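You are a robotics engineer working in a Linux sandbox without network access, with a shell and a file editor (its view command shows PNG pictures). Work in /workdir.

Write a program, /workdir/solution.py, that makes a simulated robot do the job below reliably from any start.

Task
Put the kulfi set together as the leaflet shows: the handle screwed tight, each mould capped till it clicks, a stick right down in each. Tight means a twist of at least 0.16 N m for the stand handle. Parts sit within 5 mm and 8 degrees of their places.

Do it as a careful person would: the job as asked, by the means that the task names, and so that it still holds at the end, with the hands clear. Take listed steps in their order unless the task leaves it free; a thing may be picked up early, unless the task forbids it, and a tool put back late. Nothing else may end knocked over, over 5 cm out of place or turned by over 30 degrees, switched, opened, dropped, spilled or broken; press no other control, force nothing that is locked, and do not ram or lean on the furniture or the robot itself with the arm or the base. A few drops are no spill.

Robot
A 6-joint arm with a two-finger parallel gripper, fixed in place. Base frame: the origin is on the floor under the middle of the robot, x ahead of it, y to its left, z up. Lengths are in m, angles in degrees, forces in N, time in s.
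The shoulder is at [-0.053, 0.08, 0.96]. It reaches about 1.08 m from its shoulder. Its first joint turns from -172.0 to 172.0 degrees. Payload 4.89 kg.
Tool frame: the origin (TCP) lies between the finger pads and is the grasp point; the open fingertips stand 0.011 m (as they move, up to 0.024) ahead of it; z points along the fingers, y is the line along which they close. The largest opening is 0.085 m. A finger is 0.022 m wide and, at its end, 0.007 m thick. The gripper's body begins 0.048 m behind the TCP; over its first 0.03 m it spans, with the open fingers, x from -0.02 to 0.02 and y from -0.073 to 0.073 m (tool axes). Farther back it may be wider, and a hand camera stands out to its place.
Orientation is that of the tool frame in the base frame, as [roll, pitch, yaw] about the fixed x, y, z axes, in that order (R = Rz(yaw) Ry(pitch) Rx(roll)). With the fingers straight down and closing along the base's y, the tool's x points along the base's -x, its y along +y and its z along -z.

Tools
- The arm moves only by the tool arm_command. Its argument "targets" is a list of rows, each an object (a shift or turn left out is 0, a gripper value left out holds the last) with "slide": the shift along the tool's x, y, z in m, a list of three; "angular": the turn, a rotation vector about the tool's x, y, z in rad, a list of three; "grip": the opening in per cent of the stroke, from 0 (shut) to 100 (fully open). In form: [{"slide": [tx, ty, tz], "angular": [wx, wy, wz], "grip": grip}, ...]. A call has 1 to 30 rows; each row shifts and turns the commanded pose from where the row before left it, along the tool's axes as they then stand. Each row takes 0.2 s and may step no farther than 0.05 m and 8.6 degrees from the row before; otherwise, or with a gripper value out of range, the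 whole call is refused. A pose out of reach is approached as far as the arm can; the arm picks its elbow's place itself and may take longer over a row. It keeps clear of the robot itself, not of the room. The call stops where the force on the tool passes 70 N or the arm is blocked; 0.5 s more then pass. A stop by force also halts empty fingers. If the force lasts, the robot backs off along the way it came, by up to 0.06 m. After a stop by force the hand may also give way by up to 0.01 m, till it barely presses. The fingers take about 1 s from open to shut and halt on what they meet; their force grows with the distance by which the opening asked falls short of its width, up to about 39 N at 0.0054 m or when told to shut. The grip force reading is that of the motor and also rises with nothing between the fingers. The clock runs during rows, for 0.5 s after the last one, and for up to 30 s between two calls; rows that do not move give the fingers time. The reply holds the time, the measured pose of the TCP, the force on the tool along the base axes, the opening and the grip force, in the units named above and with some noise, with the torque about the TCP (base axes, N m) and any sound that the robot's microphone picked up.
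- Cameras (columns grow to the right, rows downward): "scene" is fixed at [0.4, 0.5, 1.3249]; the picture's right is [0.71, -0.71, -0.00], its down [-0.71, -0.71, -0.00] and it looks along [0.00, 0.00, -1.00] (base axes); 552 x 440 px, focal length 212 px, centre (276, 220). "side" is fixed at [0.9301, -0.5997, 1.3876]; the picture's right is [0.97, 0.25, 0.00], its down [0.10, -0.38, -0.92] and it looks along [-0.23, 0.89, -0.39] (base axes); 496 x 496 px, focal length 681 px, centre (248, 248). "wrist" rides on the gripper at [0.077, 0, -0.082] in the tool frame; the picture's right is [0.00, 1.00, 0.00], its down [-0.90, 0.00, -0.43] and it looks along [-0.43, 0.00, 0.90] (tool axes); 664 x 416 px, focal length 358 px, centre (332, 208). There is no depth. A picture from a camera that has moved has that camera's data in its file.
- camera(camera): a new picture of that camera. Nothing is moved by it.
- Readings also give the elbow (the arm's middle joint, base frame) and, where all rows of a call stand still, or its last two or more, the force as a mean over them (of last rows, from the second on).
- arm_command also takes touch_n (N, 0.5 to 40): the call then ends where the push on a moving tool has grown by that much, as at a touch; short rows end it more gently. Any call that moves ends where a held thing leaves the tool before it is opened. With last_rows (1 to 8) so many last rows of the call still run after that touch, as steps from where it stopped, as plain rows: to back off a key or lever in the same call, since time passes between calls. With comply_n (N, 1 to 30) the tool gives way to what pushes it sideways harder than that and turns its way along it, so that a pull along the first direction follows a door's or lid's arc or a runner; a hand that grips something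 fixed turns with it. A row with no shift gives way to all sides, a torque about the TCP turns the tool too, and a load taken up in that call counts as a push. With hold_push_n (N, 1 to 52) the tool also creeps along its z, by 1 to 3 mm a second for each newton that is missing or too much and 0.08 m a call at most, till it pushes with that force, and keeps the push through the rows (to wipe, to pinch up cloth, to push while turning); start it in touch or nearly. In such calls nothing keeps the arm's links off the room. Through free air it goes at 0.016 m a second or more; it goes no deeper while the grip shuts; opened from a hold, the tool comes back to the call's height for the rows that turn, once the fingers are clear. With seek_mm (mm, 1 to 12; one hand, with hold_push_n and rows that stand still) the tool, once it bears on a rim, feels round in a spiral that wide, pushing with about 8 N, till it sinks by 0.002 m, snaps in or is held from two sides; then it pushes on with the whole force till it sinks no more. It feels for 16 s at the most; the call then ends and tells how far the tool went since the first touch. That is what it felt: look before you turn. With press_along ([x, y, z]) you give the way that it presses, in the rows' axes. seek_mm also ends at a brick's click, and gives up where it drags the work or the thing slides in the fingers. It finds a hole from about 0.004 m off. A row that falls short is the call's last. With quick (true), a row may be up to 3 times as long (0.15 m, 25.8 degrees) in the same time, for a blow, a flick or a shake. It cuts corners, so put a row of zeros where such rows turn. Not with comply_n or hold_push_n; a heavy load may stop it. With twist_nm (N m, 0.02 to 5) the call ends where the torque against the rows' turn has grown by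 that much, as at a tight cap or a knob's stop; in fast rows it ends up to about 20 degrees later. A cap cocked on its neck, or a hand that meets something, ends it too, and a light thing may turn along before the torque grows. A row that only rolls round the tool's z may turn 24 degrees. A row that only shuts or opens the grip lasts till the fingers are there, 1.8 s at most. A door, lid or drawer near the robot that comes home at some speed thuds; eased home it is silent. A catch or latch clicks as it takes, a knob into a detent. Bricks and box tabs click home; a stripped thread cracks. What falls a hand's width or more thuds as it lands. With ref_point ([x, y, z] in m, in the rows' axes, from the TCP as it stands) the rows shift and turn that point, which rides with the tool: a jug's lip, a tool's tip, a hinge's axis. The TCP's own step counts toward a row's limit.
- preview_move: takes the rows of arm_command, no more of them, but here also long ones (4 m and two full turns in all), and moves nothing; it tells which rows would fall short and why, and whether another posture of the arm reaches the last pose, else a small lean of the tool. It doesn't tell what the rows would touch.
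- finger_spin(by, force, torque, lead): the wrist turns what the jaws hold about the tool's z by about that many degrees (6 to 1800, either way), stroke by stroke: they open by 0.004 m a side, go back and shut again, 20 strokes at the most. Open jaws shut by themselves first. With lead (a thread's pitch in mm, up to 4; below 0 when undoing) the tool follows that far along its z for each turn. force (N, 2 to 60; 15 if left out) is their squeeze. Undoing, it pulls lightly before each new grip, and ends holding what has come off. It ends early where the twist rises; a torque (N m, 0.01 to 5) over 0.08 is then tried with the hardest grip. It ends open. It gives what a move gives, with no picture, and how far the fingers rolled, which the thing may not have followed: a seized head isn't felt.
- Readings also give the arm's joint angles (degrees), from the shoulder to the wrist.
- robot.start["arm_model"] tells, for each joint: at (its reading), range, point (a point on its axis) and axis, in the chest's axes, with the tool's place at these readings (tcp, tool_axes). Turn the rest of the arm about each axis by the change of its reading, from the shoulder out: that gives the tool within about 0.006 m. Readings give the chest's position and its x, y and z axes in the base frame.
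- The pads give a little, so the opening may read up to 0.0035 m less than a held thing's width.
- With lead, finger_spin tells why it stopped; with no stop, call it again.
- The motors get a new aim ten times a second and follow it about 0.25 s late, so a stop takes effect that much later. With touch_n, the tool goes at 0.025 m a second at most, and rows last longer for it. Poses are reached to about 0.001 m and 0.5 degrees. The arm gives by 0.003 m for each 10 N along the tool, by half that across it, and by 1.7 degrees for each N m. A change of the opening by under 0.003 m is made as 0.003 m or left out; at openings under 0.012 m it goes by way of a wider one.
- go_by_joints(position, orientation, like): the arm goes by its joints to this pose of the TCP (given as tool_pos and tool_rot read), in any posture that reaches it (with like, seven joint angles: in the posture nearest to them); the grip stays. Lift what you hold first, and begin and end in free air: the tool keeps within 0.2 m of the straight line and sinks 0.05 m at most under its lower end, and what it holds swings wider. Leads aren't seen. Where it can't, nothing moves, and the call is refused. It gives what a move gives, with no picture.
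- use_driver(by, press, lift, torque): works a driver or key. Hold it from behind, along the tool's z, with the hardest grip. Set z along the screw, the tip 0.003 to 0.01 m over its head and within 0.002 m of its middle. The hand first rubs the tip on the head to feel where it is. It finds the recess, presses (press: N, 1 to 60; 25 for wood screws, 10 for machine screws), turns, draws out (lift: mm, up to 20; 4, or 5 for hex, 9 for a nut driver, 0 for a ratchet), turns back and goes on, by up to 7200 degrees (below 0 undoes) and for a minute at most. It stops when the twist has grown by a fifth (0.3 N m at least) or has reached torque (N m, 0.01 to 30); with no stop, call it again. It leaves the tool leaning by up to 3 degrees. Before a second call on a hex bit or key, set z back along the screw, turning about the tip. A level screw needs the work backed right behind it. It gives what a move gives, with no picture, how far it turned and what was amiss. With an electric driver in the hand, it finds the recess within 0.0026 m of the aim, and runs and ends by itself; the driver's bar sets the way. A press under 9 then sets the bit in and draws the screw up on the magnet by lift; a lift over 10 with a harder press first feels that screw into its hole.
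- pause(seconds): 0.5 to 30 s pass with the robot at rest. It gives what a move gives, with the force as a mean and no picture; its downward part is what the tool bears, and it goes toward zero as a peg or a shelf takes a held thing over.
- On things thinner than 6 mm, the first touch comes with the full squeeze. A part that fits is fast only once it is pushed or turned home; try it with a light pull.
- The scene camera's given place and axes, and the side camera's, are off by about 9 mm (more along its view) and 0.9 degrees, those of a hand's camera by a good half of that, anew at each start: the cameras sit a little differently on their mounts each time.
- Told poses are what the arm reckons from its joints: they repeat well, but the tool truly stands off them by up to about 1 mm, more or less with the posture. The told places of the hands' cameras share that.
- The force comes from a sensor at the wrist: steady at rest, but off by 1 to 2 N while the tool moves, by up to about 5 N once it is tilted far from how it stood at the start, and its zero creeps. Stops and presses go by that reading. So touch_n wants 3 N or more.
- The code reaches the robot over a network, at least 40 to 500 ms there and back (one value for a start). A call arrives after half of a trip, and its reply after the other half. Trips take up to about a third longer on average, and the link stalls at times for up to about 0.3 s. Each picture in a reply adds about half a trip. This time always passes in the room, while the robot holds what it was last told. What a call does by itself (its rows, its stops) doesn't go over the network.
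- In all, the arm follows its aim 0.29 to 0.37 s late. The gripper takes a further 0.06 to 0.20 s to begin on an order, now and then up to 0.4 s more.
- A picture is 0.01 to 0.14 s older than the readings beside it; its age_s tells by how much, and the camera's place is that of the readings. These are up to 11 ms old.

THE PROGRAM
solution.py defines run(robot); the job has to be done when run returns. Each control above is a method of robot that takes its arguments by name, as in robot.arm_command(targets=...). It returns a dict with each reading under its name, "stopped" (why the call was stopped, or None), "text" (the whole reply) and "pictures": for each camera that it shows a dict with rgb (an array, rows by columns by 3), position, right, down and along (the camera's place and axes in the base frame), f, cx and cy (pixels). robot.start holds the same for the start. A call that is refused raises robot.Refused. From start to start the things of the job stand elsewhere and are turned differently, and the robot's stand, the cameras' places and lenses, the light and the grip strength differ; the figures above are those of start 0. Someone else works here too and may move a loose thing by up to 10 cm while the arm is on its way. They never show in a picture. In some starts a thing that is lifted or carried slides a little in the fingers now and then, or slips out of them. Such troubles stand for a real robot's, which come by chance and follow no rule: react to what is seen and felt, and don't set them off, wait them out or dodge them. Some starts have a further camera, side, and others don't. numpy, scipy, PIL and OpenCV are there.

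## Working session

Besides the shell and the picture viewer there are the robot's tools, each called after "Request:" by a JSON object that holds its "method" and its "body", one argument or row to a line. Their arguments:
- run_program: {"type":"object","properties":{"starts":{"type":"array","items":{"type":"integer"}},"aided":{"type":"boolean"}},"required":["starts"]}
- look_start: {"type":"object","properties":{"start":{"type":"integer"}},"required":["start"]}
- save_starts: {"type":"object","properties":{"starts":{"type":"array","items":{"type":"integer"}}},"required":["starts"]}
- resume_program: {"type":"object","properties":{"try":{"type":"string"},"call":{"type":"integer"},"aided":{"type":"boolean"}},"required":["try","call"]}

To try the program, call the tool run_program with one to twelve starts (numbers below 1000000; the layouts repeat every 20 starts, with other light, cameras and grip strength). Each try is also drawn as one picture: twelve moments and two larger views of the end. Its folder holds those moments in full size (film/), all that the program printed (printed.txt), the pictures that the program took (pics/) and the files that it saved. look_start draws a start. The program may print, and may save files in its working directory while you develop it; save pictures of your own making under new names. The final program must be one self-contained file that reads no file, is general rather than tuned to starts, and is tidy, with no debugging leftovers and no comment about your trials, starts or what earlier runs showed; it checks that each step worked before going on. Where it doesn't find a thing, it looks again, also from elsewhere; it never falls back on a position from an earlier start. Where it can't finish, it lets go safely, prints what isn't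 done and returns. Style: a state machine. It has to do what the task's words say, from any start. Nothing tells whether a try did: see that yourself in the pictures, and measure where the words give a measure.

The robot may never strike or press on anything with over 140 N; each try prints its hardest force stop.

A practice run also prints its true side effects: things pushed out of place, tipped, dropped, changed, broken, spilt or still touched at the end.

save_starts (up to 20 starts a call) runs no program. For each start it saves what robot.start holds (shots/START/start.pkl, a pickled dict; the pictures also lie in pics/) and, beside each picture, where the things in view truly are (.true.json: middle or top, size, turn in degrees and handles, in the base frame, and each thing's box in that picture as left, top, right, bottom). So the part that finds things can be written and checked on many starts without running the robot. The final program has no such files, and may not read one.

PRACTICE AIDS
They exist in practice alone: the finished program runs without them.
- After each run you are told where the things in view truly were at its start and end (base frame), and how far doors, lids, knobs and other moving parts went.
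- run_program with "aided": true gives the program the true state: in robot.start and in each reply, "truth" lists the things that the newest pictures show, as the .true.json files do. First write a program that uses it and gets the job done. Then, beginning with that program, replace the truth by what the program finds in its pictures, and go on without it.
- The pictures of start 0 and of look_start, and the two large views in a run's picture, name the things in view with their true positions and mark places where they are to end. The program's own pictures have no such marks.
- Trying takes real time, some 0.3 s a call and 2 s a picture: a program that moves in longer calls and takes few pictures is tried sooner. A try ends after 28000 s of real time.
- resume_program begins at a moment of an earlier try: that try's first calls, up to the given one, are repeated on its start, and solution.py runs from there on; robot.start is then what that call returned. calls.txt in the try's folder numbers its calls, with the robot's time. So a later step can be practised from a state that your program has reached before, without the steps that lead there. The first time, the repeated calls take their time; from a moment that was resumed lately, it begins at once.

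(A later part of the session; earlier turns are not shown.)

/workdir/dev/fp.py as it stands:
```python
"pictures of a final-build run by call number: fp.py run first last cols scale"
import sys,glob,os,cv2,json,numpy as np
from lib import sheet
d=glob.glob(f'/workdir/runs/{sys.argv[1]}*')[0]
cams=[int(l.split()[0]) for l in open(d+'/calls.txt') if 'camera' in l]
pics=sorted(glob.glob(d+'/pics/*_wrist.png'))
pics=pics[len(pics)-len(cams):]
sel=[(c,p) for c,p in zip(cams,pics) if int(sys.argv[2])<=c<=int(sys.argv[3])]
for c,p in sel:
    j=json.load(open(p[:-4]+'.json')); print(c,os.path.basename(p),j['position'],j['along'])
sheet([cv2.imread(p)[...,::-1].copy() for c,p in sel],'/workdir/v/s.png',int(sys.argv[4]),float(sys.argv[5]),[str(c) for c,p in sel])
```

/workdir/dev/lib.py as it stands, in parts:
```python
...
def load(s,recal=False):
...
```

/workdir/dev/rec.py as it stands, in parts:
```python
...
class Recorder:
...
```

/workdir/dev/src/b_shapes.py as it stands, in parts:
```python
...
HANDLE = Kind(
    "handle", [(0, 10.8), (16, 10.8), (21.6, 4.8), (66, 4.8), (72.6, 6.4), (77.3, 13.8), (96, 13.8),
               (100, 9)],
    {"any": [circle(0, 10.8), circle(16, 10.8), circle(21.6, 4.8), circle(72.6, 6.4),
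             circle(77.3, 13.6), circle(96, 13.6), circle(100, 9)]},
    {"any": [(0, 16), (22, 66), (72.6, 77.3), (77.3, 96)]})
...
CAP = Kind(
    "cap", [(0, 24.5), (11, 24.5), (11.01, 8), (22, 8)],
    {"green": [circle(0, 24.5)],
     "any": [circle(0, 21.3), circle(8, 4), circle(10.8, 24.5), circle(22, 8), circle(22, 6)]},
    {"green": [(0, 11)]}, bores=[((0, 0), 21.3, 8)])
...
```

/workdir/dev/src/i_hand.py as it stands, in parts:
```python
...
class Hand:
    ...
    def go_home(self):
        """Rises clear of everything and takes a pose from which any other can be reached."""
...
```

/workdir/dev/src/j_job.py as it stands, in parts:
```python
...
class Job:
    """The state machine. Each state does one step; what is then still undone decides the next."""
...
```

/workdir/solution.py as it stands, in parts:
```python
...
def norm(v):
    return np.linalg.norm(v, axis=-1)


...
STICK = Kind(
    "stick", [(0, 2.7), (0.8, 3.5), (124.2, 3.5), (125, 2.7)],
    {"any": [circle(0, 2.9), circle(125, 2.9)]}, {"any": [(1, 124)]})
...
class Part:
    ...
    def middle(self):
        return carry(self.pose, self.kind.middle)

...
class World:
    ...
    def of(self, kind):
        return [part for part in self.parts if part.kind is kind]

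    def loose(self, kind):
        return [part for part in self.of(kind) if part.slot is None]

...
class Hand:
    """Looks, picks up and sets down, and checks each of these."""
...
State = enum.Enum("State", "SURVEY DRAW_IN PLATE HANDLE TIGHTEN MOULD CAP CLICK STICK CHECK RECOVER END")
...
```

View /workdir/v/s.png

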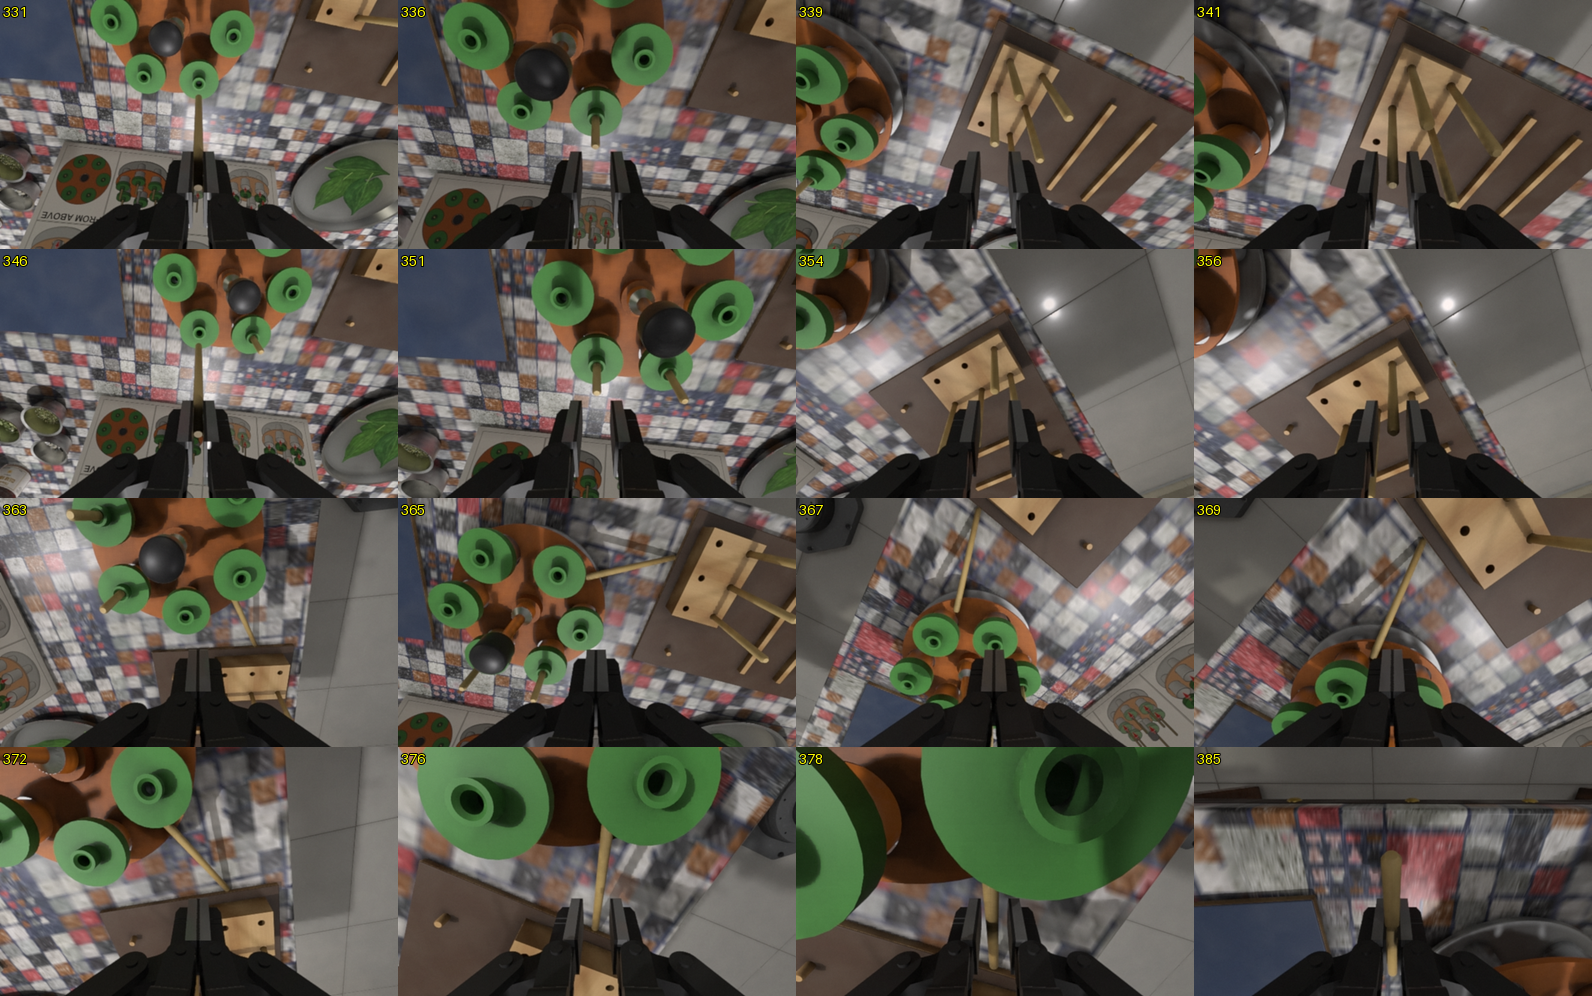

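```bash
cd /workdir/dev/src; cat f_terrain.py; sed -n 1,75p e_find.py
```

```text
# ---------------------------------------------------------------- what is in the way

def disc(radius):
    return cv2.getStructuringElement(cv2.MORPH_ELLIPSE, (2 * radius + 1,) * 2)


def patches(mask, opening, least):
    """The mask's patches that are neither thin nor small."""
    labels, count = ndimage.label(cv2.morphologyEx(np.uint8(mask), cv2.MORPH_OPEN, disc(opening)))
    sizes = np.bincount(labels.ravel())
    return [np.uint8(labels == k) for k in range(1, count + 1) if sizes[k] > least]


def hull(cells, like):
    return cv2.fillConvexPoly(np.zeros_like(like), cv2.convexHull(np.int32(cells)), 1)


def distance_inside(mask):
    return cv2.distanceTransform(np.uint8(mask), cv2.DIST_L2, 5)


class Table:
    """Maps of the bare cloth, of the mats, and of the strange things that stand around."""

    RACK = 0.020    # height of the wooden pegs and battens on the mats

    def __init__(self, views, chart, height, base):
        self.chart, self.height = chart, height
        layers, dull, wood, seen = [], 0, 0, 0.1
        for view in views:
            colour = cv2.GaussianBlur(chart.lay(view, view.colour, height), (0, 0), 0.7)
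            clear = cv2.erode(chart.lay(view, view.clear, height), disc(5))
            detail = colour - cv2.GaussianBlur(colour, (0, 0), 2.5)
            energy = cv2.blur(dot(detail, detail), (5, 5))
            layers.append((view.eye, clear > 0.5, np.float16(detail / np.sqrt(energy + 0.001)[..., None])))
            dull = dull + (clear * (energy < 0.001) * (colour.max(2) < 1) * (tint(colour, "green") < 0.3)
                           * (np.ptp(colour, axis=2) > 0.1 * colour.max(2)))
            wood = wood + clear * chart.lay(view, tint(view.colour, "wood"), height + self.RACK)
            seen = seen + clear
        alike, pairs = chart.blank(), chart.blank() + 0.1
        for (eye, clear, detail), (eye2, clear2, detail2) in itertools.combinations(layers, 2):
            if 0.1 < norm(eye - eye2) < 0.5:    # flat cloth shows the same pattern from every side
                alike += (clear & clear2) * cv2.blur(dot(np.float32(detail), detail2), (11, 11))
                pairs += clear & clear2
        self.bare = sum(patches(alike > 0.4 * pairs, 7, 2500), chart.blank(dtype=np.uint8))
        if not self.bare.any():
            raise Setback("the table was not found")
        cloth = cv2.findNonZero(self.bare)[:, 0]
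        covered = hull(cloth, self.bare) > self.bare
        self.mats = np.zeros_like(self.bare)
        dull = sum(patches((dull > np.maximum(0.15 * seen, 1.5)) & covered, 2, 30), self.mats)
        for group in patches(cv2.dilate(dull, disc(14)), 0, 0):
            if (group & dull).sum() > 1500:
                self.mats |= cv2.dilate(hull(cv2.findNonZero(group & dull), group), disc(2))
        self.racks = self.mats & (wood > 0.7 * seen)
        self.top = hull(cv2.findNonZero(self.bare | self.mats), self.bare)
        behind = hull(np.r_[cloth, 2 * cloth - chart.cells(base)], self.bare)
        self.strange = (cv2.erode(behind, disc(10)) > (self.bare | self.mats)) & (pairs > 2)

    def clear_round(self, part, margin):
        """Takes nothing to be strange that lies within a margin round a part."""
        mark = np.ones_like(self.bare)
        mark[self.chart.index(carry(part.pose, part.kind.skin(0.004)))] = 0
        self.strange &= distance_inside(mark) * self.chart.cell > margin

    def ground(self):
        """Heights in mm; a strange thing is taken to be the taller the wider it is."""
        strange = cv2.dilate(sum(patches(self.strange, 7, 0), np.zeros_like(self.bare)), disc(3))
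        heights = strange * (45 + 2 * distance_inside(strange) * self.chart.cell / MM)
        return np.uint8(np.clip(heights, np.maximum(self.mats * MAT, self.racks * self.RACK) / MM, 255))


class Terrain:
    """A height map of all that stands on the table, to tell how much room a pose leaves."""

    MARGINS = np.array([1, 2, 4, 8, 15])        # mm
    LINK = ((30, 60), (45, 52), (60, 40))       # mm beside and below the middle of the arm's links

    def __init__(self, table, parts, block):
        self.chart, self.height = table.chart.finer(), table.height
        inland = distance_inside(table.top) * table.chart.cell      # how far the table's edge is
        heights, self.bare, self.inland = (cv2.resize(layer, self.chart.size, interpolation=cv2.INTER_NEAREST)
                                           for layer in (table.ground(), table.bare, inland))
        for points in [carry(part.pose, part.kind.skin(0.0008)) for part in parts] + [block]:
            np.maximum.at(heights, self.chart.index(points),
                          np.uint8(np.clip((points[:, 2] - self.height) / MM + 0.5, 0, 255)))
        coarse = np.float32(cv2.dilate(heights, disc(4))[::5, ::5])
        self.link_floor = self.height + MM * np.max(
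            [cv2.dilate(coarse, disc(radius // 5)) + rise for radius, rise in self.LINK], 0)
        self.maps = []
        for step in np.diff(self.MARGINS, prepend=0):
            heights = cv2.dilate(heights, disc(int(step)))
            self.maps.append(heights)

    def free_spots(self, allowed):
        """Up to four places on bare cloth, of those allowed, with room round them and far from the edge."""
        room = distance_inside(self.bare & (self.maps[0] == 0)) * self.chart.cell
        merit = (room > 0.045) * (np.minimum(room, 0.08) + 0.3 * np.minimum(self.inland, 0.16))
        rows, columns = np.mgrid[:room.shape[0]:5, :room.shape[1]:5].reshape(2, -1)
        places = np.column_stack([self.chart.low + self.chart.cell * np.c_[columns, rows],
                                  np.full(len(rows), self.height)])
        merit = merit[rows, columns] * allowed(places)
        for _ in range(4):
            if merit.any():
                spot = places[merit.argmax()]
                merit[norm(places - spot) < 0.12] = 0
                yield spot

    def bears(self, points):
        """Whether all the points are over the table, and not near its edge."""
        return self.inland[self.chart.index(points)].min() > 0.02

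    def exposure(self, place):
        """From 0 to 1, how near the table's edge a part at this pose lies, or would get if it rolled."""
        ends = place[:3, 3] + np.outer([-0.1, 0.1], np.cross(place[:3, 2], UP))
        return ramp(self.inland[self.chart.index(ends)].min(), 0.15, 0)

    def passes(self, links):
        """Whether the arm's links, given by points along their middles, stay clear."""
        rows, columns = self.chart.index(links)
        return np.all(links[..., 2] > self.link_floor[rows // 5, columns // 5], -1)

    def room(self, tools, body):
        """For each tool pose, the widest margin in mm that the body's points keep; 0 in a collision."""
        points, least_height = body
        room = np.zeros(len(tools))
        for first in range(0, len(tools), 400):
            places = carry(tools[first:first + 400].astype(np.float32), points)
            rows, columns = self.chart.index(places)
            heights = (places[..., 2] - self.height) / MM
            tool, point = np.nonzero(heights - self.maps[-1][rows, columns] < self.MARGINS[-1])
            rows, columns, heights = rows[tool, point], columns[tool, point], heights[tool, point]
            for margin, widened in zip(self.MARGINS, self.maps):
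                close = heights - widened[rows, columns] < np.minimum(margin, least_height[point])
                clear = np.bincount(tool[close], minlength=len(places)) == 0
                room[first:first + 400][clear] = margin
        return room


@functools.lru_cache(None)
def hand_points(millimetres):
    """Points over the gripper's surface at an opening."""
    points = []
    for number, (outline, x0, x1) in enumerate(hand_slabs(MM * millimetres)):
        spacing = 6 if number < 7 else 10
        corners = np.array(outline, float)
        rim = np.concatenate([np.linspace(a, b, int(norm(b - a) / spacing) + 1, endpoint=False)
                              for a, b in zip(corners, np.roll(corners, -1, 0))])
        face = np.r_[rim, (rim[::2] + 2 * corners.mean(0)) / 3, (2 * rim[::2] + corners.mean(0)) / 3]
        for x in np.linspace(x0, x1, int((x1 - x0) / spacing) + 2):
            points.append(np.insert(face if x in (x0, x1) else rim, 0, x, axis=1))
    return MM * np.concatenate(points)


def body_of(gap, held=None):
    """The points that must keep clear, in tool axes, and the most height in mm that each needs."""
    points = hand_points(round(gap / MM))
    least_height = np.where(points[:, 2] > fingertip(gap) - 0.012, 1.0, np.inf)
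    if held is not None:
        skin = carry(held.in_hand, held.kind.skin(0.006))
        points, least_height = np.r_[points, skin], np.r_[least_height, np.full(len(skin), np.inf)]
    return points.astype(np.float32), least_height


# ---------------------------------------------------------------- finding parts on the table

@dataclass(eq=False)
class Rest:
    """A way that a part may rest on a level surface, and how to spot it from above."""
    kind: Kind
    tilt: float         # degrees between its axis and the vertical
    levels: tuple       # mm over the surface at which its outline shows
    cue: str            # the edges that mark it
    colour: str
    spread: tuple       # how far off a first guess may be: mm along and degrees about x, y, z
    least: float        # the lowest score of a fit at which it counts as found

    @property
    def lying(self):
        return 0 < self.tilt < 180


def resting(kind, tilt, place, direction):
    """A part's pose with its middle over a place on a surface, and its top leaning in a direction."""
    rotation = turn(UP, np.array(float(direction))) @ turn([0, 1, 0], np.array(float(tilt)))
    skin = (kind.skin(0.004) - kind.middle) @ rotation.T
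    return pose(rotation, place - rotation @ kind.middle - UP * skin[:, 2].min())


RESTS = [
    Rest(STAND, 0, (6,), "any", "steel", (3, 3, 2, 1, 1, 20), 0.38),
    Rest(PLATE, 0, (14,), None, "orange", (4, 4, 5, 6, 6, 20), 0.4),
    Rest(CAP, 0, (11,), None, "green", (2, 2, 3, 7, 7, 0), 0.45),
    Rest(MOULD, 0, (75,), "rim", None, (2, 2, 3, 1, 1, 0), 0.45),
    Rest(STICK, 0, (60, 90, 120), None, "bamboo", (1.5, 1.5, 2, 1, 1, 0), 0.36),
    Rest(MOULD, 84, (17,), "any", "steel", (3, 2, 2, 0, 3, 5), 0.42),
    Rest(MOULD, 180, (75,), "any", "steel", (2, 2, 3, 1, 1, 0), 0.43),
    Rest(HANDLE, 88, (12,), "any", "black", (2, 2, 2, 0, 3, 4), 0.3),
    Rest(HANDLE, 0, (97,), None, "black", (2, 2, 3, 1, 1, 0), 0.36),
    Rest(STICK, 90, (4,), None, "bamboo", (3, 2, 3, 0, 3, 4), 0.4),
    Rest(CAP, 180, (20,), None, "green", (2, 2, 2, 5, 5, 0), 0.45),
    Rest(CAP, 146, (20,), None, "green", (3, 3, 3, 10, 5, 10), 0.48),
    Rest(CAP, 90, (24,), None, "green", (3, 3, 3, 0, 5, 10), 0.48),
]


def rest_of(kind, place):
    tilt = angle(place[:3, 2], UP)
    return min((rest for rest in RESTS if rest.kind is kind), key=lambda rest: abs(rest.tilt - tilt))


class Chart:
    """A grid over a part of the table, on which pictures are laid as if taken from straight above."""

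    def __init__(self, low, size, cell=0.002):
        self.low, self.size, self.cell = np.array(low[:2]), tuple(int(n) for n in size), cell

    @classmethod
    def around(cls, points, margin):
        low, high = points[:, :2].min(0) - margin, points[:, :2].max(0) + margin
        return cls(low, (high - low) / 0.002)

    def finer(self):
        return Chart(self.low - self.cell / 4, 2 * np.array(self.size), self.cell / 2)

    def blank(self, *depth, dtype=np.float32):
        return np.zeros((*self.size[::-1], *depth), dtype)

    def place(self, column, row, height):
        return np.array([*(self.low + self.cell * np.array([column, row])), height])

    def cells(self, points):
        return (points[..., :2] - self.low) / self.cell

    def index(self, points):
        """Rows and columns of the cells under the points."""
        cells = np.clip(self.cells(points) + 0.5, 0, np.array(self.size) - 1).astype(np.int32)
        return cells[..., 1], cells[..., 0]
```

View /workdir/runs/034_start52343/pics/423_wrist.png

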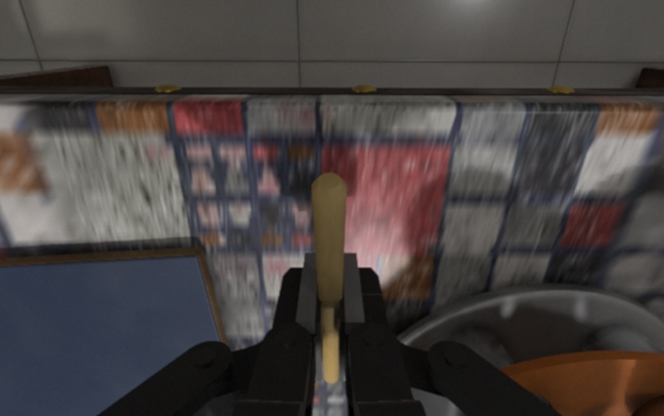

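```bash
cd /workdir/dev; cat build.py; ls; cat rec*.py 2>/dev/null | head -90
```

```text
import glob,sys,re
src=''.join(open(f).read() for f in sorted(glob.glob('/workdir/dev/src/*.py')))
if 'final' in sys.argv:
    src=''.join(l for l in src.splitlines(True) if not l.rstrip().endswith('# DEV'))
else:
    src+=open('/workdir/dev/rec.py').read()
    for extra in sys.argv[1:]: src+='\n'+open(extra).read()
compile(src,'solution.py','exec'); open('/workdir/solution.py','w').write(src); print(len(src.splitlines()),'lines')
b2.py
b3.sh
ba.py
base0.py
base1.py
brief.py
build.py
ch.py
crop.py
data.py
drops.txt
e1.py
e2.py
e3.py
e4.py
e40.py
e41.py
e42.py
e43.py
e5.py
e50.py
e51.py
e52.py
e53.py
e6.py
e7.py
ed.py
endv.py
final_v1.py
fits.pkl
fp.py
lib.py
m1.py
m2.py
m3.py
m4.py
mont.py
mv.py
pv.py
rec.py
rect.py
resume.txt.bak
slides.py
slips.py
src
src_bak1
src_bak2
src_bak3
src_bak4
t1.py
t10.py
t11.py
t12.py
t13.py
t14.py
t15.py
t16.py
t17.py
t18.py
t19.py
t2.py
t20.py
t21.py
t22.py
t23.py
t24.py
t3.py
t30.py
t31.py
t32.py
t33.py
t34.py
t35.py
t36.py
t37.py
t38.py
t4.py
t40.py
t41.py
t42.py
t43.py
t44.py
t45.py
t46.py
t47.py
t48.py
t49.py
t5.py
t50.py
t51.py
t6.py
t7.py
t8.py
t9.py
tr.py
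tt.py
x1.py
x2.py
x3.py
x4.py
x5.py


# ======== DEV ONLY: recording proxy
import pickle as _pickle, time as _time, traceback as _tb
class Recorder:
    def __init__(s, robot):
        s._r=robot; s.start=robot.start; s.Refused=robot.Refused; s._n=0; s._last=robot.start; s.tag=''
        s._log=open('log.txt','w',buffering=1); s._pk=open('calls.pkl','wb')
        _pickle.dump(('start',{},{k:v for k,v in robot.start.items() if k!='pictures'},''),s._pk)
    def log(s,*a): print('   #',*a,file=s._log)
    def __getattr__(s,name):
        f=getattr(s._r,name)
        def call(**kw):
            r=f(**kw); s._n+=1
            d={k:v for k,v in r.items() if k not in('text','pictures')}
            if name=='camera':
                p=dict(list(r['pictures'].values())[0]); p['rgb']=cv2.imencode('.webp',p['rgb'],[cv2.IMWRITE_WEBP_QUALITY,101])[1]; d['picture']=p
                print(s._n,'camera',s.tag,file=s._log)
            elif 'tool_pos' in r:
                s._last=r
                o={k:v for k,v in kw.items() if k!='targets'}
                print(s._n,name[:11],len(kw.get('targets',[])),o or '',r['tool_pos'],'j6',r['joint angles'][6],'F',r['wrist_force'],'Mz',r['moment'][2],'g',r['finger_gap'],r['grasp_force'],'t',r['time'],(r['stopped'] or '')[:110],r.get('heard',''),file=s._log)
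            _pickle.dump((name,kw,d,s.tag),s._pk); s._pk.flush()
            return r
        return call

    def checkpoint(s, job, state):
        import os, zlib
        W=job.world; K={k.name:k for k in COUNTS}
        if s._n==0 and s.start['time']>1 and os.path.exists('/workdir/dev/resume.txt'):
            d=_pickle.loads(zlib.decompress(open(eval(open('/workdir/dev/resume.txt').read())[int(os.getcwd().split('start')[-1].split('_')[0])],'rb').read()))
            W.parts=[Part(K[n],*rest) for n,*rest in d['parts']]; W.mount,W.white,W.height,W.block=d['misc']
            W.table=Table.__new__(Table); W.table.__dict__=d['table']; c=Chart.__new__(Chart); c.__dict__=d['table']['chart']; W.table.chart=c
            job.arm.aim,job.arm.grip=d['arm']; job.surveys=1
            job.hand.held=next((p for p in W.parts if p.in_hand is not None),None); job.hand.origin=d['origin']
            job.doubtful=W.parts[d['doubtful']] if d['doubtful'] is not None else None
            s.start=_pickle.load(open(f"/workdir/shots/{int(os.getcwd().split('start')[-1].split('_')[0])%20}/start.pkl",'rb'))
            return State[d['state']]
        if W.table is not None:
            d=dict(parts=[(p.kind.name,p.pose,p.slot,p.fast,p.in_hand) for p in W.parts],misc=(W.mount,W.white,W.height,W.block),table=W.table.__dict__|{'chart':W.table.chart.__dict__},
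                   arm=(job.arm.aim,job.arm.grip),state=state.name,origin=job.hand.origin,doubtful=W.parts.index(job.doubtful) if job.doubtful in W.parts else None)
            open(f'state{s._n}.z','wb').write(zlib.compress(_pickle.dumps(d),1))
        return state
from ba import *
from PIL import Image, ImageDraw
def proj(p,x,X):
    c,R=cam(p,x); q=(np.asarray(X)-c)@R
    return np.stack([q[...,0]/q[...,2]*p['f']+p['cx']-.5,q[...,1]/q[...,2]*p['f']+p['cy']-.5],-1)
def rect(p,x,o,ex,ey,xr,yr,s=8,grid=10,curves=()):
    o,ex,ey=map(np.asarray,(o,ex,ey))
    a=np.arange(xr[0],xr[1],1/s)+.5/s; b=np.arange(yr[1],yr[0],-1/s)-.5/s
    X=o+a[None,:,None]*ex/1000+b[:,None,None]*ey/1000
    uv=proj(p,x,X).astype(np.float32)
    im=Image.fromarray(cv2.remap(p['rgb'],uv[...,0],uv[...,1],cv2.INTER_CUBIC))
    d=ImageDraw.Draw(im,'RGBA')
    if grid:
      for v in range(int(np.ceil(xr[0]/grid))*grid,xr[1],grid):
        d.line([(v-xr[0])*s,0,(v-xr[0])*s,im.height],fill=(0,255,255,90)); d.text(((v-xr[0])*s+2,2),str(v),fill=(255,255,0))
      for v in range(int(np.ceil(yr[0]/grid))*grid,yr[1],grid):
        d.line([0,(yr[1]-v)*s,im.width,(yr[1]-v)*s],fill=(0,255,255,90)); d.text((2,(yr[1]-v)*s+2),str(v),fill=(255,255,0))
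    c,R=cam(p,x); n=np.cross(ex,ey)
    for C in curves:
        D=C-c; Y=c+D*(((o-c)@n)/(D@n))[:,None]-o
        d.line([((y@ex*1000-xr[0])*s,(yr[1]-y@ey*1000)*s) for y in Y],fill=(255,0,0,255))
    return im
def side(p,x,o,xr,yr,axis=(0,0,1),**k):
    c,R=cam(p,x); v=np.asarray(o)-c; ex=np.cross(v,axis); ex/=np.linalg.norm(ex)
    return rect(p,x,o,ex,axis,xr,yr,**k)
def top(p,x,o,r,**k): return rect(p,x,o,[1,0,0],[0,1,0],(-r,r),(-r,r),**k)
def circ(o,r,z=0,n=72,a0=0,R=np.eye(3)):
    t=np.radians(a0)+np.linspace(0,2*np.pi,n+1)
    return np.asarray(o)+np.column_stack([r*np.cos(t),r*np.sin(t),t*0+z])@R.T/1000
def row(ims,out):
    W=Image.new('RGB',(sum(i.width for i in ims),max(i.height for i in ims))); x=0
    for i in ims: W.paste(i,(x,0)); x+=i.width
    W.save(out)
def tri(obs,x):
    A=np.zeros((3,3));b=np.zeros(3)
    for p,uv in obs:
        c,d=rays(p,np.array([uv],float),x); d=d[0]/np.linalg.norm(d); M=np.eye(3)-np.outer(d,d); A+=M; b+=M@c
    return np.linalg.solve(A,b)
```

```bash
cd /workdir/dev; cp -r src src_bak5; ls resume.txt 2>/dev/null; cat resume.txt.bak; python build.py; cat ed.py
```

```text
{200:'/workdir/runs/020_start200/state348.z',202:'/workdir/runs/020_start202/state344.z',205:'/workdir/runs/020_start205/state355.z',206:'/workdir/runs/020_start206/state315.z'}
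2059 lines
class Ed:
    def __init__(s,name):
        import glob; s.p=glob.glob(f'/workdir/dev/src/*{name}.py')[0]; s.t=open(s.p).read()
    def rep(s,a,b,n=1):
        assert s.t.count(a)>=1 and (n is None or s.t.count(a)==n),(s.p,s.t.count(a),a[:70]); s.t=s.t.replace(a,b); return s
    def cut(s,a,b,new):
        i=s.t.index(a); j=s.t.index(b,i+1) if b else len(s.t); s.t=s.t[:i]+new+s.t[j:]; return s
    def __enter__(s): return s
    def __exit__(s,e,*a):
        if e is None: open(s.p,'w').write(s.t)
```

Request:
{"method": "run_program", "body": {
  "starts": [52343]
}}

```text
start 52343: the program ran to its end; ended at 821 s after 433 calls; force stops 0; side effects: none; picture: runs/035_start52343/film.png
truly, at the start (base frame, m): kulfi stand middle [0.416, 0.702, 0.796], turned -163.0 degrees; mould plate middle [0.049, 0.947, 0.783], turned 25.0 degrees; kulfi mould middle [0.644, 0.408, 0.805], turned -102.0 degrees; bamboo stick middle [0.17, 0.781, 0.83], turned -48.0 degrees; kulfi mould middle [0.666, 0.472, 0.805], turned -41.0 degrees; bamboo stick middle [0.199, 0.808, 0.83], turned -48.0 degrees; kulfi mould middle [0.715, 0.54, 0.805], turned 2.0 degrees; bamboo stick middle [0.229, 0.834, 0.83], turned -48.0 degrees; kulfi mould middle [0.676, 0.326, 0.805], turned 9.0 degrees; bamboo stick middle [0.195, 0.753, 0.83], turned -48.0 degrees; kulfi mould middle [0.776, 0.363, 0.776], turned 57.0 degrees; bamboo stick middle [0.225, 0.779, 0.83], turned -48.0 degrees; kulfi mould middle [0.769, 0.478, 0.805], turned -41.0 degrees; bamboo stick middle [0.254, 0.806, 0.83], turned -48.0 degrees; stand handle middle [0.315, 0.904, 0.778], turned -49.0 degrees; mould cap middle [0.507, 0.515, 0.779], turned -41.0 degrees
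truly, at the end (base frame, m): kulfi stand middle [0.416, 0.702, 0.796], turned -163.0 degrees; mould plate middle [0.416, 0.702, 0.811], turned -41.0 degrees; kulfi mould middle [0.367, 0.745, 0.804], turned -127.0 degrees; bamboo stick middle [0.402, 0.637, 0.833], turned -65.0 degrees; kulfi mould middle [0.429, 0.766, 0.804], turned -36.0 degrees; bamboo stick middle [0.352, 0.68, 0.834], turned -63.0 degrees; kulfi mould middle [0.478, 0.722, 0.804], turned 129.0 degrees; bamboo stick middle [0.466, 0.657, 0.833], turned -13.0 degrees; kulfi mould middle [0.352, 0.68, 0.804], turned 47.0 degrees; bamboo stick middle [0.367, 0.745, 0.833], turned -58.0 degrees; kulfi mould middle [0.402, 0.638, 0.804], turned -172.0 degrees; bamboo stick middle [0.477, 0.721, 0.834], turned -71.0 degrees; kulfi mould middle [0.466, 0.658, 0.804], turned 14.0 degrees; bamboo stick middle [0.428, 0.765, 0.833], turned -65.0 degrees; stand handle middle [0.416, 0.702, 0.87], turned -36.0 degrees; mould cap middle [0.367, 0.745, 0.845], turned 1.0 degrees
The kulfi set is put together.
```

```bash
cd /workdir/runs/035_start52343; cat printed.txt; grep -n "STATE\|SETBACK" log.txt | tail -12; diff <(cut -d' ' -f1,4 calls.txt) <(cut -d' ' -f1,4 ../034_start52343/calls.txt) | head; paste calls.txt ../034_start52343/calls.txt | sed -n '1,60p' | awk 'NR%5==0'; ls | head -40 | tr '\n' ' '; cat /workdir/dev/slips.py; cat /workdir/dev/drops.txt
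```

```text
The kulfi set is put together.
351:   # STATE CAP
379:   # STATE CAP
408:   # STATE CAP
437:   # STATE CAP
467:   # STATE CAP
495:   # STATE STICK
521:   # STATE STICK
546:   # STATE STICK
571:   # STATE STICK
597:   # STATE STICK
623:   # STATE STICK
648:   # STATE CHECK
50,51c50,51
< 50 arm_command
< 51 camera
---
> 50 camera
> 51 arm_command
54,57c54,57
< 54 arm_command
< 55 camera
< 56 arm_command
5 7.8 s camera	5 7.7 s camera
10 14.4 s arm_command	10 13.9 s arm_command
15 19.0 s camera	15 18.4 s camera
20 27.2 s arm_command	20 26.4 s arm_command
25 31.9 s camera	25 30.9 s camera
30 42.9 s arm_command	30 41.5 s arm_command
35 47.6 s camera	35 46.0 s camera
40 87.8 s camera	40 85.2 s camera
45 96.7 s camera	45 93.0 s camera
50 107.0 s arm_command	50 102.3 s camera
55 113.5 s camera	55 111.5 s arm_command
60 122.0 s arm_command	60 119.8 s arm_command
calls.pkl calls.txt film film.png log.txt pics printed.txt solution.py state106.z state137.z state152.z state168.z state184.z state201.z state218.z state237.z state255.z state274.z state293.z state313.z state331.z state347.z state362.z state377.z state393.z state409.z state424.z state45.z state69.z state91.z import glob,re,os
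for d in sorted(glob.glob('/workdir/runs/0*')):
    if not os.path.exists(d+'/log.txt') or int(d[14:17])<8: continue
    L=open(d+'/log.txt').read().splitlines(); lifts=0; out=[]; kind=''; z0=None
    for i,l in enumerate(L):
        if l.startswith('   # way'): lifts+=1; kind=l.split()[2]
        if l.startswith('   # reached'): j=i
        if 'slipped' in l and not any('DROP' in x for x in L[i-6:i]):
            P=[re.search(r'\[([-\d.]+), ([-\d.]+), ([-\d.]+)\]',x) for x in L[j:i] if not x.startswith('   #') and 'arm_c' in x]
            P=[[float(a) for a in p.groups()] for p in P if p]
            out.append((lifts,kind,'dz %.3f'%(P[-1][2]-P[0][2]),'dxy %.3f'%((P[-1][0]-P[0][0])**2+(P[-1][1]-P[0][1])**2)**.5,len(P),'thud' in L[i-1]))
    print(d[14:],lifts,out)
dict(drops=dict(mould=5),stop='CAP',patience=5,f=(0.2,1.2),seed=1)
```

```bash
cd /workdir/dev; for f in x1 x2 x3 x4 x5; do echo "== $f"; cat $f.py; done; cat b2.py
```

```text
== x1
def run(robot):
    arm=Arm(robot); arm.grip=100*0.016/0.085
    def st(tag):
        T=[t for t in arm.reply.get('truth',[]) if 'stick' in t['name'] and t['centre'][2]<0.82]
        print(tag,np.round(arm.pose[:3,3],4),arm.force,arm.gap,arm.reply['grasp_force'],[(t['centre'],t.get('tilt')) for t in T],(arm.stopped or '')[:30])
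    home=arm.aim
    for extra,gap in ((0,0.016),(-0.001,0.016),(0.001,0.016),(0,0.013)):
        arm.set_gap(gap); arm.move(home,0.01)
        arm.move(shifted(home,-0.012*UP),0.001,touch_n=3); st('touch')
        arm.move(shifted(arm.aim,extra*UP),0.005); st('set')
        arm.set_gap(0); st('shut')
        low=arm.aim
        arm.move(shifted(low,0.012*UP),0.003); st('up')
        arm.move(low,0.003); arm.set_gap(gap)
== x2
# dev experiment: let parts fall on the way, to see the recovery
import os as _os
_k=int(_os.getcwd().split('start')[-1].split('_')[0]); _rng=np.random.default_rng(_k); _left=collections.Counter(
    [dict(cap=6,stick=3),dict(cap=3,mould=3,stick=2),dict(plate=1,handle=2,cap=4,stick=2)][_k%3])
_offer=Hand.offer
def offer(self,end,seat,support=None):
    part=self.held
    if support and _left[part.kind.name]>0 and _rng.random()<0.6:
        _left[part.kind.name]-=1
        tool=end@inverse(part.in_hand); legs=self.route(self.planner().raised(tool,tool[2,3]+seat.depth+seat.hover),None)
        self.follow(legs[0]); f=_rng.uniform(0,0.85)
        if len(legs)>1: self.follow(legs[1][:max(2,int(f*len(legs[1])))])
        LOG('DROP',part.kind.name,round(f,2))
        self.arm.set_gap(self.arm.gap+0.012); self.robot.pause(seconds=1); self.arm.set_gap(0); self.check_hold()
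    return _offer(self,end,seat,support)
Hand.offer=offer
== x3
# dev experiment: let parts fall as they are lifted, to see the recovery
import os as _os
_cfg=eval(open('/workdir/dev/drops.txt').read()); _k=int(_os.getcwd().split('start')[-1].split('_')[0]); _rng=np.random.default_rng(_k+_cfg.get('seed',0))
_left=collections.Counter(_cfg['drops']); _offer=Hand.offer; _done=[0]
def offer(self,end,seat,support=None):
    part=self.held
    if support and _left[part.kind.name]>0 and sum(p.slot is not None for p in self.world.of(part.kind))>=_cfg['drops'][part.kind.name]-_left[part.kind.name] and _rng.random()<_cfg.get('p',1):
        _left[part.kind.name]-=1
        tool=end@inverse(part.in_hand); legs=self.route(self.planner().raised(tool,tool[2,3]+seat.depth+seat.hover),None)
        f=_rng.uniform(*_cfg.get('f',(0.2,1.2))); self.follow(legs[0][:max(2,int(f*len(legs[0])))])
        if f>1 and len(legs)>1: self.follow(legs[1][:max(2,int((f-1)*2*len(legs[1])))])
        LOG('DROP',part.kind.name,round(f,2),round((self.arm.pose@part.in_hand-self.origin)[2,3],3))
        self.arm.set_gap(self.arm.gap+0.008); self.robot.pause(seconds=1); self.arm.set_gap(0); self.check_hold()
    return _offer(self,end,seat,support)
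Hand.offer=offer
_next=Job.next_state
def next_state(self):
    s=_next(self)
    return State.END if s.name==_cfg.get('stop') else s
Job.next_state=next_state
PATIENCE=_cfg.get('patience',PATIENCE)
== x4
# dev experiment: log the true mould places after each move
_note=Arm.note; _seen=[]
def note(self,reply):
    _note(self,reply)
    if reply is not self.robot.start:
        r=self.robot._r.camera(camera='scene')
        for t in r.get('truth') or []:
            c=np.array(t['centre'])
            if 'kulfi mould' in t['name'] and not any(norm(c-s)<0.002 for s in _seen): _seen.append(c); LOG('TRUE',c,'tool',self.pose[:3,3])
Arm.note=note
_next=Job.next_state; _n=[0]
def next_state(self):
    _n[0]+=1
    return State.END if _n[0]>=2 else _next(self)
Job.next_state=next_state
PATIENCE=1
== x5
# dev experiment: leave two caps unpressed so that CLICK runs; draw the stand in further
EASY_REACH=0.825
_press=Hand.press; _n=[0]
def press(self,done):
    if self.held and self.held.kind is CAP:
        _n[0]+=1
        if _n[0] in (1,3,4,6): return False
    return _press(self,done)
Hand.press=press
_next=Job.next_state
def next_state(self):
    s=_next(self)
    return State.END if s.name=='STICK' else s
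Job.next_state=next_state
"only the unusual lines of brief"
import subprocess,sys,re
for l in subprocess.run([sys.executable,'/workdir/dev/brief.py',sys.argv[1]],capture_output=True,text=True).stdout.splitlines():
    odd=re.search(r'==|SETBACK|RECOVER|SURVEY|!!|\?|mm|dg| R-?\d|untouched|sN|HANDLE|CHECK|CLICK| L\S+ L|L[2-9]|L\d\d|@| [a-z]{2}[0-3]?\d[ /]|H[0-3]\d',l+' ')
    if odd: print(l[:int(sys.argv[2]) if len(sys.argv)>2 else 260])
```

```bash
cd /workdir/dev; cat > x6.py <<'EOF'
# dev experiment: resume without a saved state: survey afresh, take seated parts as fast
import os as _os
_survey=Job.survey
def survey(self):
    k=int(_os.getcwd().split('start')[-1].split('_')[0])
    if self.surveys==0:
        self.hand.robot.start=_pickle.load(open(f"/workdir/shots/{k%20}/start.pkl",'rb'))
        self.hand.go_home()
    _survey(self)
    for p in self.world.parts:
        if p.slot is not None and p.kind in (HANDLE,CAP): p.fast=True
Job.survey=survey
PATIENCE=3
EOF
python build.py x6.py
```

```text
2073 lines
```

Request:
{"method": "resume_program", "body": {
  "try": "034_start52343",
  "call": 363
}}

```text
start 52343: the program ran to its end; ended at 2980 s after 751 calls; force stops 0; side effects: none; picture: runs/036_start52343/film.png
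truly, at the start (base frame, m): kulfi stand middle [0.416, 0.702, 0.796], turned -163.0 degrees; mould plate middle [0.049, 0.947, 0.783], turned 25.0 degrees; kulfi mould middle [0.644, 0.408, 0.805], turned -102.0 degrees; bamboo stick middle [0.17, 0.781, 0.83], turned -48.0 degrees; kulfi mould middle [0.666, 0.472, 0.805], turned -41.0 degrees; bamboo stick middle [0.199, 0.808, 0.83], turned -48.0 degrees; kulfi mould middle [0.715, 0.54, 0.805], turned 2.0 degrees; bamboo stick middle [0.229, 0.834, 0.83], turned -48.0 degrees; kulfi mould middle [0.676, 0.326, 0.805], turned 9.0 degrees; bamboo stick middle [0.195, 0.753, 0.83], turned -48.0 degrees; kulfi mould middle [0.776, 0.363, 0.776], turned 57.0 degrees; bamboo stick middle [0.225, 0.779, 0.83], turned -48.0 degrees; kulfi mould middle [0.769, 0.478, 0.805], turned -41.0 degrees; bamboo stick middle [0.254, 0.806, 0.83], turned -48.0 degrees; stand handle middle [0.315, 0.904, 0.778], turned -49.0 degrees; mould cap middle [0.507, 0.515, 0.779], turned -41.0 degrees
truly, at the end (base frame, m): kulfi stand middle [0.416, 0.702, 0.796], turned -163.0 degrees; mould plate middle [0.416, 0.702, 0.811], turned -44.0 degrees; kulfi mould middle [0.368, 0.746, 0.804], turned -129.0 degrees; bamboo stick middle [0.17, 0.781, 0.83], turned -48.0 degrees; kulfi mould middle [0.43, 0.766, 0.804], turned -37.0 degrees; bamboo stick middle [0.199, 0.808, 0.83], turned -48.0 degrees; kulfi mould middle [0.478, 0.72, 0.804], turned 127.0 degrees; bamboo stick middle [0.229, 0.834, 0.83], turned -48.0 degrees; kulfi mould middle [0.352, 0.684, 0.804], turned 44.0 degrees; bamboo stick middle [0.286, 0.729, 0.789], turned 93.0 degrees; kulfi mould middle [0.401, 0.637, 0.804], turned -172.0 degrees; bamboo stick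 middle [0.478, 0.719, 0.833], turned -57.0 degrees; kulfi mould middle [0.463, 0.657, 0.804], turned -49.0 degrees; bamboo stick middle [0.43, 0.765, 0.833], turned -58.0 degrees; stand handle middle [0.416, 0.702, 0.87], turned -41.0 degrees; mould cap middle [0.368, 0.746, 0.845], turned -7.0 degrees
Not done: plate, handle, tighten, mould, cap, stick, check
```

```bash
cd /workdir; md5sum solution.py dev/final_v1.py; cd runs/036_start52343; cat printed.txt; grep "#" log.txt | cut -c1-260 | head -60; wc -l log.txt
```

```text
d4e612ab24925b34865d9b8a67e4986a  solution.py
ba93b4b8e6724be8d9fd1198cbe5ae67  dev/final_v1.py
Not done: plate, handle, tighten, mould, cap, stick, check
   # STATE SURVEY
   # busy [102.162  84.082  66.077  48.13   30.177  12.056  -5.934] [4.441 6.201 8.483 7.015 5.81  5.245 3.658]
   # calibrated 0.7612522300444468 [ 0.508  0.842 -4.628]
   # search stand 1 []
   # search plate 1 []
   # search handle 1 []
   # search mould 6 []
   # search cap 6 []
   # search stick 6 [(0.18, 0, array([0.171, 0.78 , 0.831])), (0.17, 0, array([0.201, 0.806, 0.832])), (0.16, 0, array([0.23 , 0.833, 0.831]))]
   # search stand^ 1 []
   # search plate^ 1 []
   # search handle^ 1 []
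   # search mould^ 6 []
   # search cap^ 6 []
   # search stick^ 3 [(0.08, 65, array([0.302, 0.721, 0.798]))]
   # search stand 1 []
   # search plate 1 []
   # search handle 1 []
   # search mould 6 []
   # search cap 6 []
   # search stick 2 []
   # search stand^ 1 []
   # search plate^ 1 []
   # search handle^ 1 []
   # search mould^ 6 []
   # search cap^ 6 []
   # search stick^ 2 []
   # search stand 1 []
   # search plate 1 []
   # search handle 1 []
   # search mould 6 []
   # search cap 6 []
   # search stick 2 []
   # search stand^ 1 []
   # search plate^ 1 []
   # search handle^ 1 []
   # search mould^ 6 []
   # search cap^ 6 []
   # search stick^ 2 []
   # search stand 1 []
   # search plate 1 []
   # search handle 1 []
   # search mould 6 []
   # search cap 6 []
   # search stick 2 []
   # search stand^ 1 []
   # search plate^ 1 []
   # search handle^ 1 []
   # search mould^ 6 []
   # search cap^ 6 []
   # search stick^ 2 []
   # refit stick None 3 0.4564520058597349 [-0.469  1.228 -2.121] [ 0.35  -0.75  -0.188]
   # search stand 1 []
   # search plate 1 []
   # search handle 1 []
   # search mould 6 []
   # search cap 6 []
   # search stick 2 []
   # search stand^ 1 []
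   # search plate^ 1 []
1706 log.txt
```

```bash
cd /workdir/dev; cp final_v1.py ../solution.py
cat > x6.py <<'EOF'
# dev experiment: resume a try with the saved state of a like one, in RECOVER
import os as _os
_cp=Recorder.checkpoint
def checkpoint(s,job,state):
    first=s._n==0
    state=_cp(s,job,state)
    if first:
        job.arm.aim=job.arm.pose; job.arm.grip=0.0
        W=job.world; job.doubtful=min(W.loose(STICK),key=lambda p:norm(p.middle[:2]-[0.195,0.753])); W.parts.remove(job.doubtful); job.doubtful=None
        return State.RECOVER
    return state
Recorder.checkpoint=checkpoint
_next=Job.next_state
def next_state(self):
    return State.END if sum(p.slot is not None for p in self.world.of(STICK))>=3 else _next(self)
Job.next_state=next_state
_put=Hand.put_back
def put_back(self): raise SystemExit
Hand.put_back=put_back
PATIENCE=4
EOF
echo "{52343:'/workdir/runs/035_start52343/state377.z'}" > resume.txt; python build.py x6.py; grep -n "state377\|^377 " ../runs/035_start52343/log.txt; sed -n 544,548p ../runs/035_start52343/log.txt | cut -c1-200
```

```text
2080 lines
569:377 camera 
362 camera 
   # refit stick 1 1 0.6282025365838898 [0.62  0.917 0.021] [-0.019  0.011  0.   ]
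   # STATE STICK
   # way stick [0.197 0.751 0.832] cost 0.819472114386937 slot 3 width 0.007 pitch 0.0 tilts [0.4358968046535319, 0.0]
363 arm_command 9  [0.1967, 0.7523, 0.9443] j6 -32.2 F [-0.7, 0.2, 0.5] Mz 0.01 g 0.0167 0.0 t 709.8  
```

Request:
{"method": "resume_program", "body": {
  "try": "034_start52343",
  "call": 361
}}

```text
start 52343: the program ran to its end; ended at 709 s after 9 calls; force stops 0; side effects: none; picture: runs/037_start52343/film.png
truly, at the start (base frame, m): kulfi stand middle [0.416, 0.702, 0.796], turned -163.0 degrees; mould plate middle [0.049, 0.947, 0.783], turned 25.0 degrees; kulfi mould middle [0.644, 0.408, 0.805], turned -102.0 degrees; bamboo stick middle [0.17, 0.781, 0.83], turned -48.0 degrees; kulfi mould middle [0.666, 0.472, 0.805], turned -41.0 degrees; bamboo stick middle [0.199, 0.808, 0.83], turned -48.0 degrees; kulfi mould middle [0.715, 0.54, 0.805], turned 2.0 degrees; bamboo stick middle [0.229, 0.834, 0.83], turned -48.0 degrees; kulfi mould middle [0.676, 0.326, 0.805], turned 9.0 degrees; bamboo stick middle [0.195, 0.753, 0.83], turned -48.0 degrees; kulfi mould middle [0.776, 0.363, 0.776], turned 57.0 degrees; bamboo stick middle [0.225, 0.779, 0.83], turned -48.0 degrees; kulfi mould middle [0.769, 0.478, 0.805], turned -41.0 degrees; bamboo stick middle [0.254, 0.806, 0.83], turned -48.0 degrees; stand handle middle [0.315, 0.904, 0.778], turned -49.0 degrees; mould cap middle [0.507, 0.515, 0.779], turned -41.0 degrees
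truly, at the end (base frame, m): kulfi stand middle [0.416, 0.702, 0.796], turned -163.0 degrees; mould plate middle [0.416, 0.702, 0.811], turned -44.0 degrees; kulfi mould middle [0.368, 0.746, 0.804], turned -129.0 degrees; bamboo stick middle [0.17, 0.781, 0.83], turned -48.0 degrees; kulfi mould middle [0.43, 0.766, 0.804], turned -37.0 degrees; bamboo stick middle [0.199, 0.808, 0.83], turned -48.0 degrees; kulfi mould middle [0.478, 0.72, 0.804], turned 127.0 degrees; bamboo stick middle [0.229, 0.834, 0.83], turned -48.0 degrees; kulfi mould middle [0.352, 0.684, 0.804], turned 44.0 degrees; bamboo stick middle [0.286, 0.729, 0.789], turned 93.0 degrees; kulfi mould middle [0.401, 0.637, 0.804], turned -172.0 degrees; bamboo stick middle [0.478, 0.719, 0.833], turned -57.0 degrees; kulfi mould middle [0.463, 0.657, 0.804], turned -49.0 degrees; bamboo stick middle [0.43, 0.765, 0.833], turned -58.0 degrees; stand handle middle [0.416, 0.702, 0.87], turned -41.0 degrees; mould cap middle [0.368, 0.746, 0.845], turned -7.0 degrees
Not done: stick, check
```

```bash
cd /workdir/runs/037_start52343; cut -c1-250 log.txt
```

```text
   # STATE RECOVER
1 arm_command 3  [0.3788, 0.7143, 0.9634] j6 -71.8 F [-0.4, 0.4, 0.9] Mz 0.03 g 0.0 32.8 t 694.8  
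2 camera 
3 arm_command 10  [0.3531, 0.7131, 0.9637] j6 0.2 F [-0.6, 0.3, -0.1] Mz -0.02 g 0.0 33.2 t 698.0  
4 camera 
5 arm_command 10  [0.3435, 0.7361, 0.9635] j6 71.6 F [-0.6, 0.1, 0.2] Mz 0.01 g 0.0 33.1 t 701.2  
6 arm_command 2  [0.3435, 0.7361, 0.9636] j6 71.5 F [-0.7, 0.0, 0.3] Mz 0.01 g 0.0 32.9 t 702.3  
7 camera 
   # refit plate 0 3 0.4875643669923572 [ 0.264  0.252 -0.147] [-0.048 -0.    -2.296]
   # refit stick 0 3 0.07861557920867154 [-0.186  0.625 -0.139] [-0.01   0.007 -0.   ]
   # refit stick 4 3 0.0882490250428321 [-0.45   0.788  1.214] [-0.026 -0.014 -0.   ]
   # refit stick 5 3 0.11247193369723088 [-0.516 -0.855 -0.152] [ 0.006 -0.01  -0.   ]
   # search stick 1 [(0.05, 88, array([0.298, 0.722, 0.776])), (0.0, 88, array([0.284, 0.729, 0.776]))]
8 arm_command 8  [0.3433, 0.7359, 1.0914] j6 71.5 F [-0.6, 0.1, -0.1] Mz 0.01 g 0.0 32.7 t 706.3  
9 go_by_joint 0 {'position': [0.2575912263447464, 0.5132813139707886, 1.0920775830618203], 'orientation': [-180.0, 0.0, -125.15504171387913], 'like': [9.6, -10.5, 0.0, 103.9, 93.5, 90.0, 9.6]} [0.2579, 0.5127, 1.0921] j6 -0.2 F [-0.3, 0.5, 0.4] Mz 0.
```

```bash
cd /workdir/dev; echo "{52343:'/workdir/runs/035_start52343/state362.z'}" > resume.txt
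```

```text
(no output)
```

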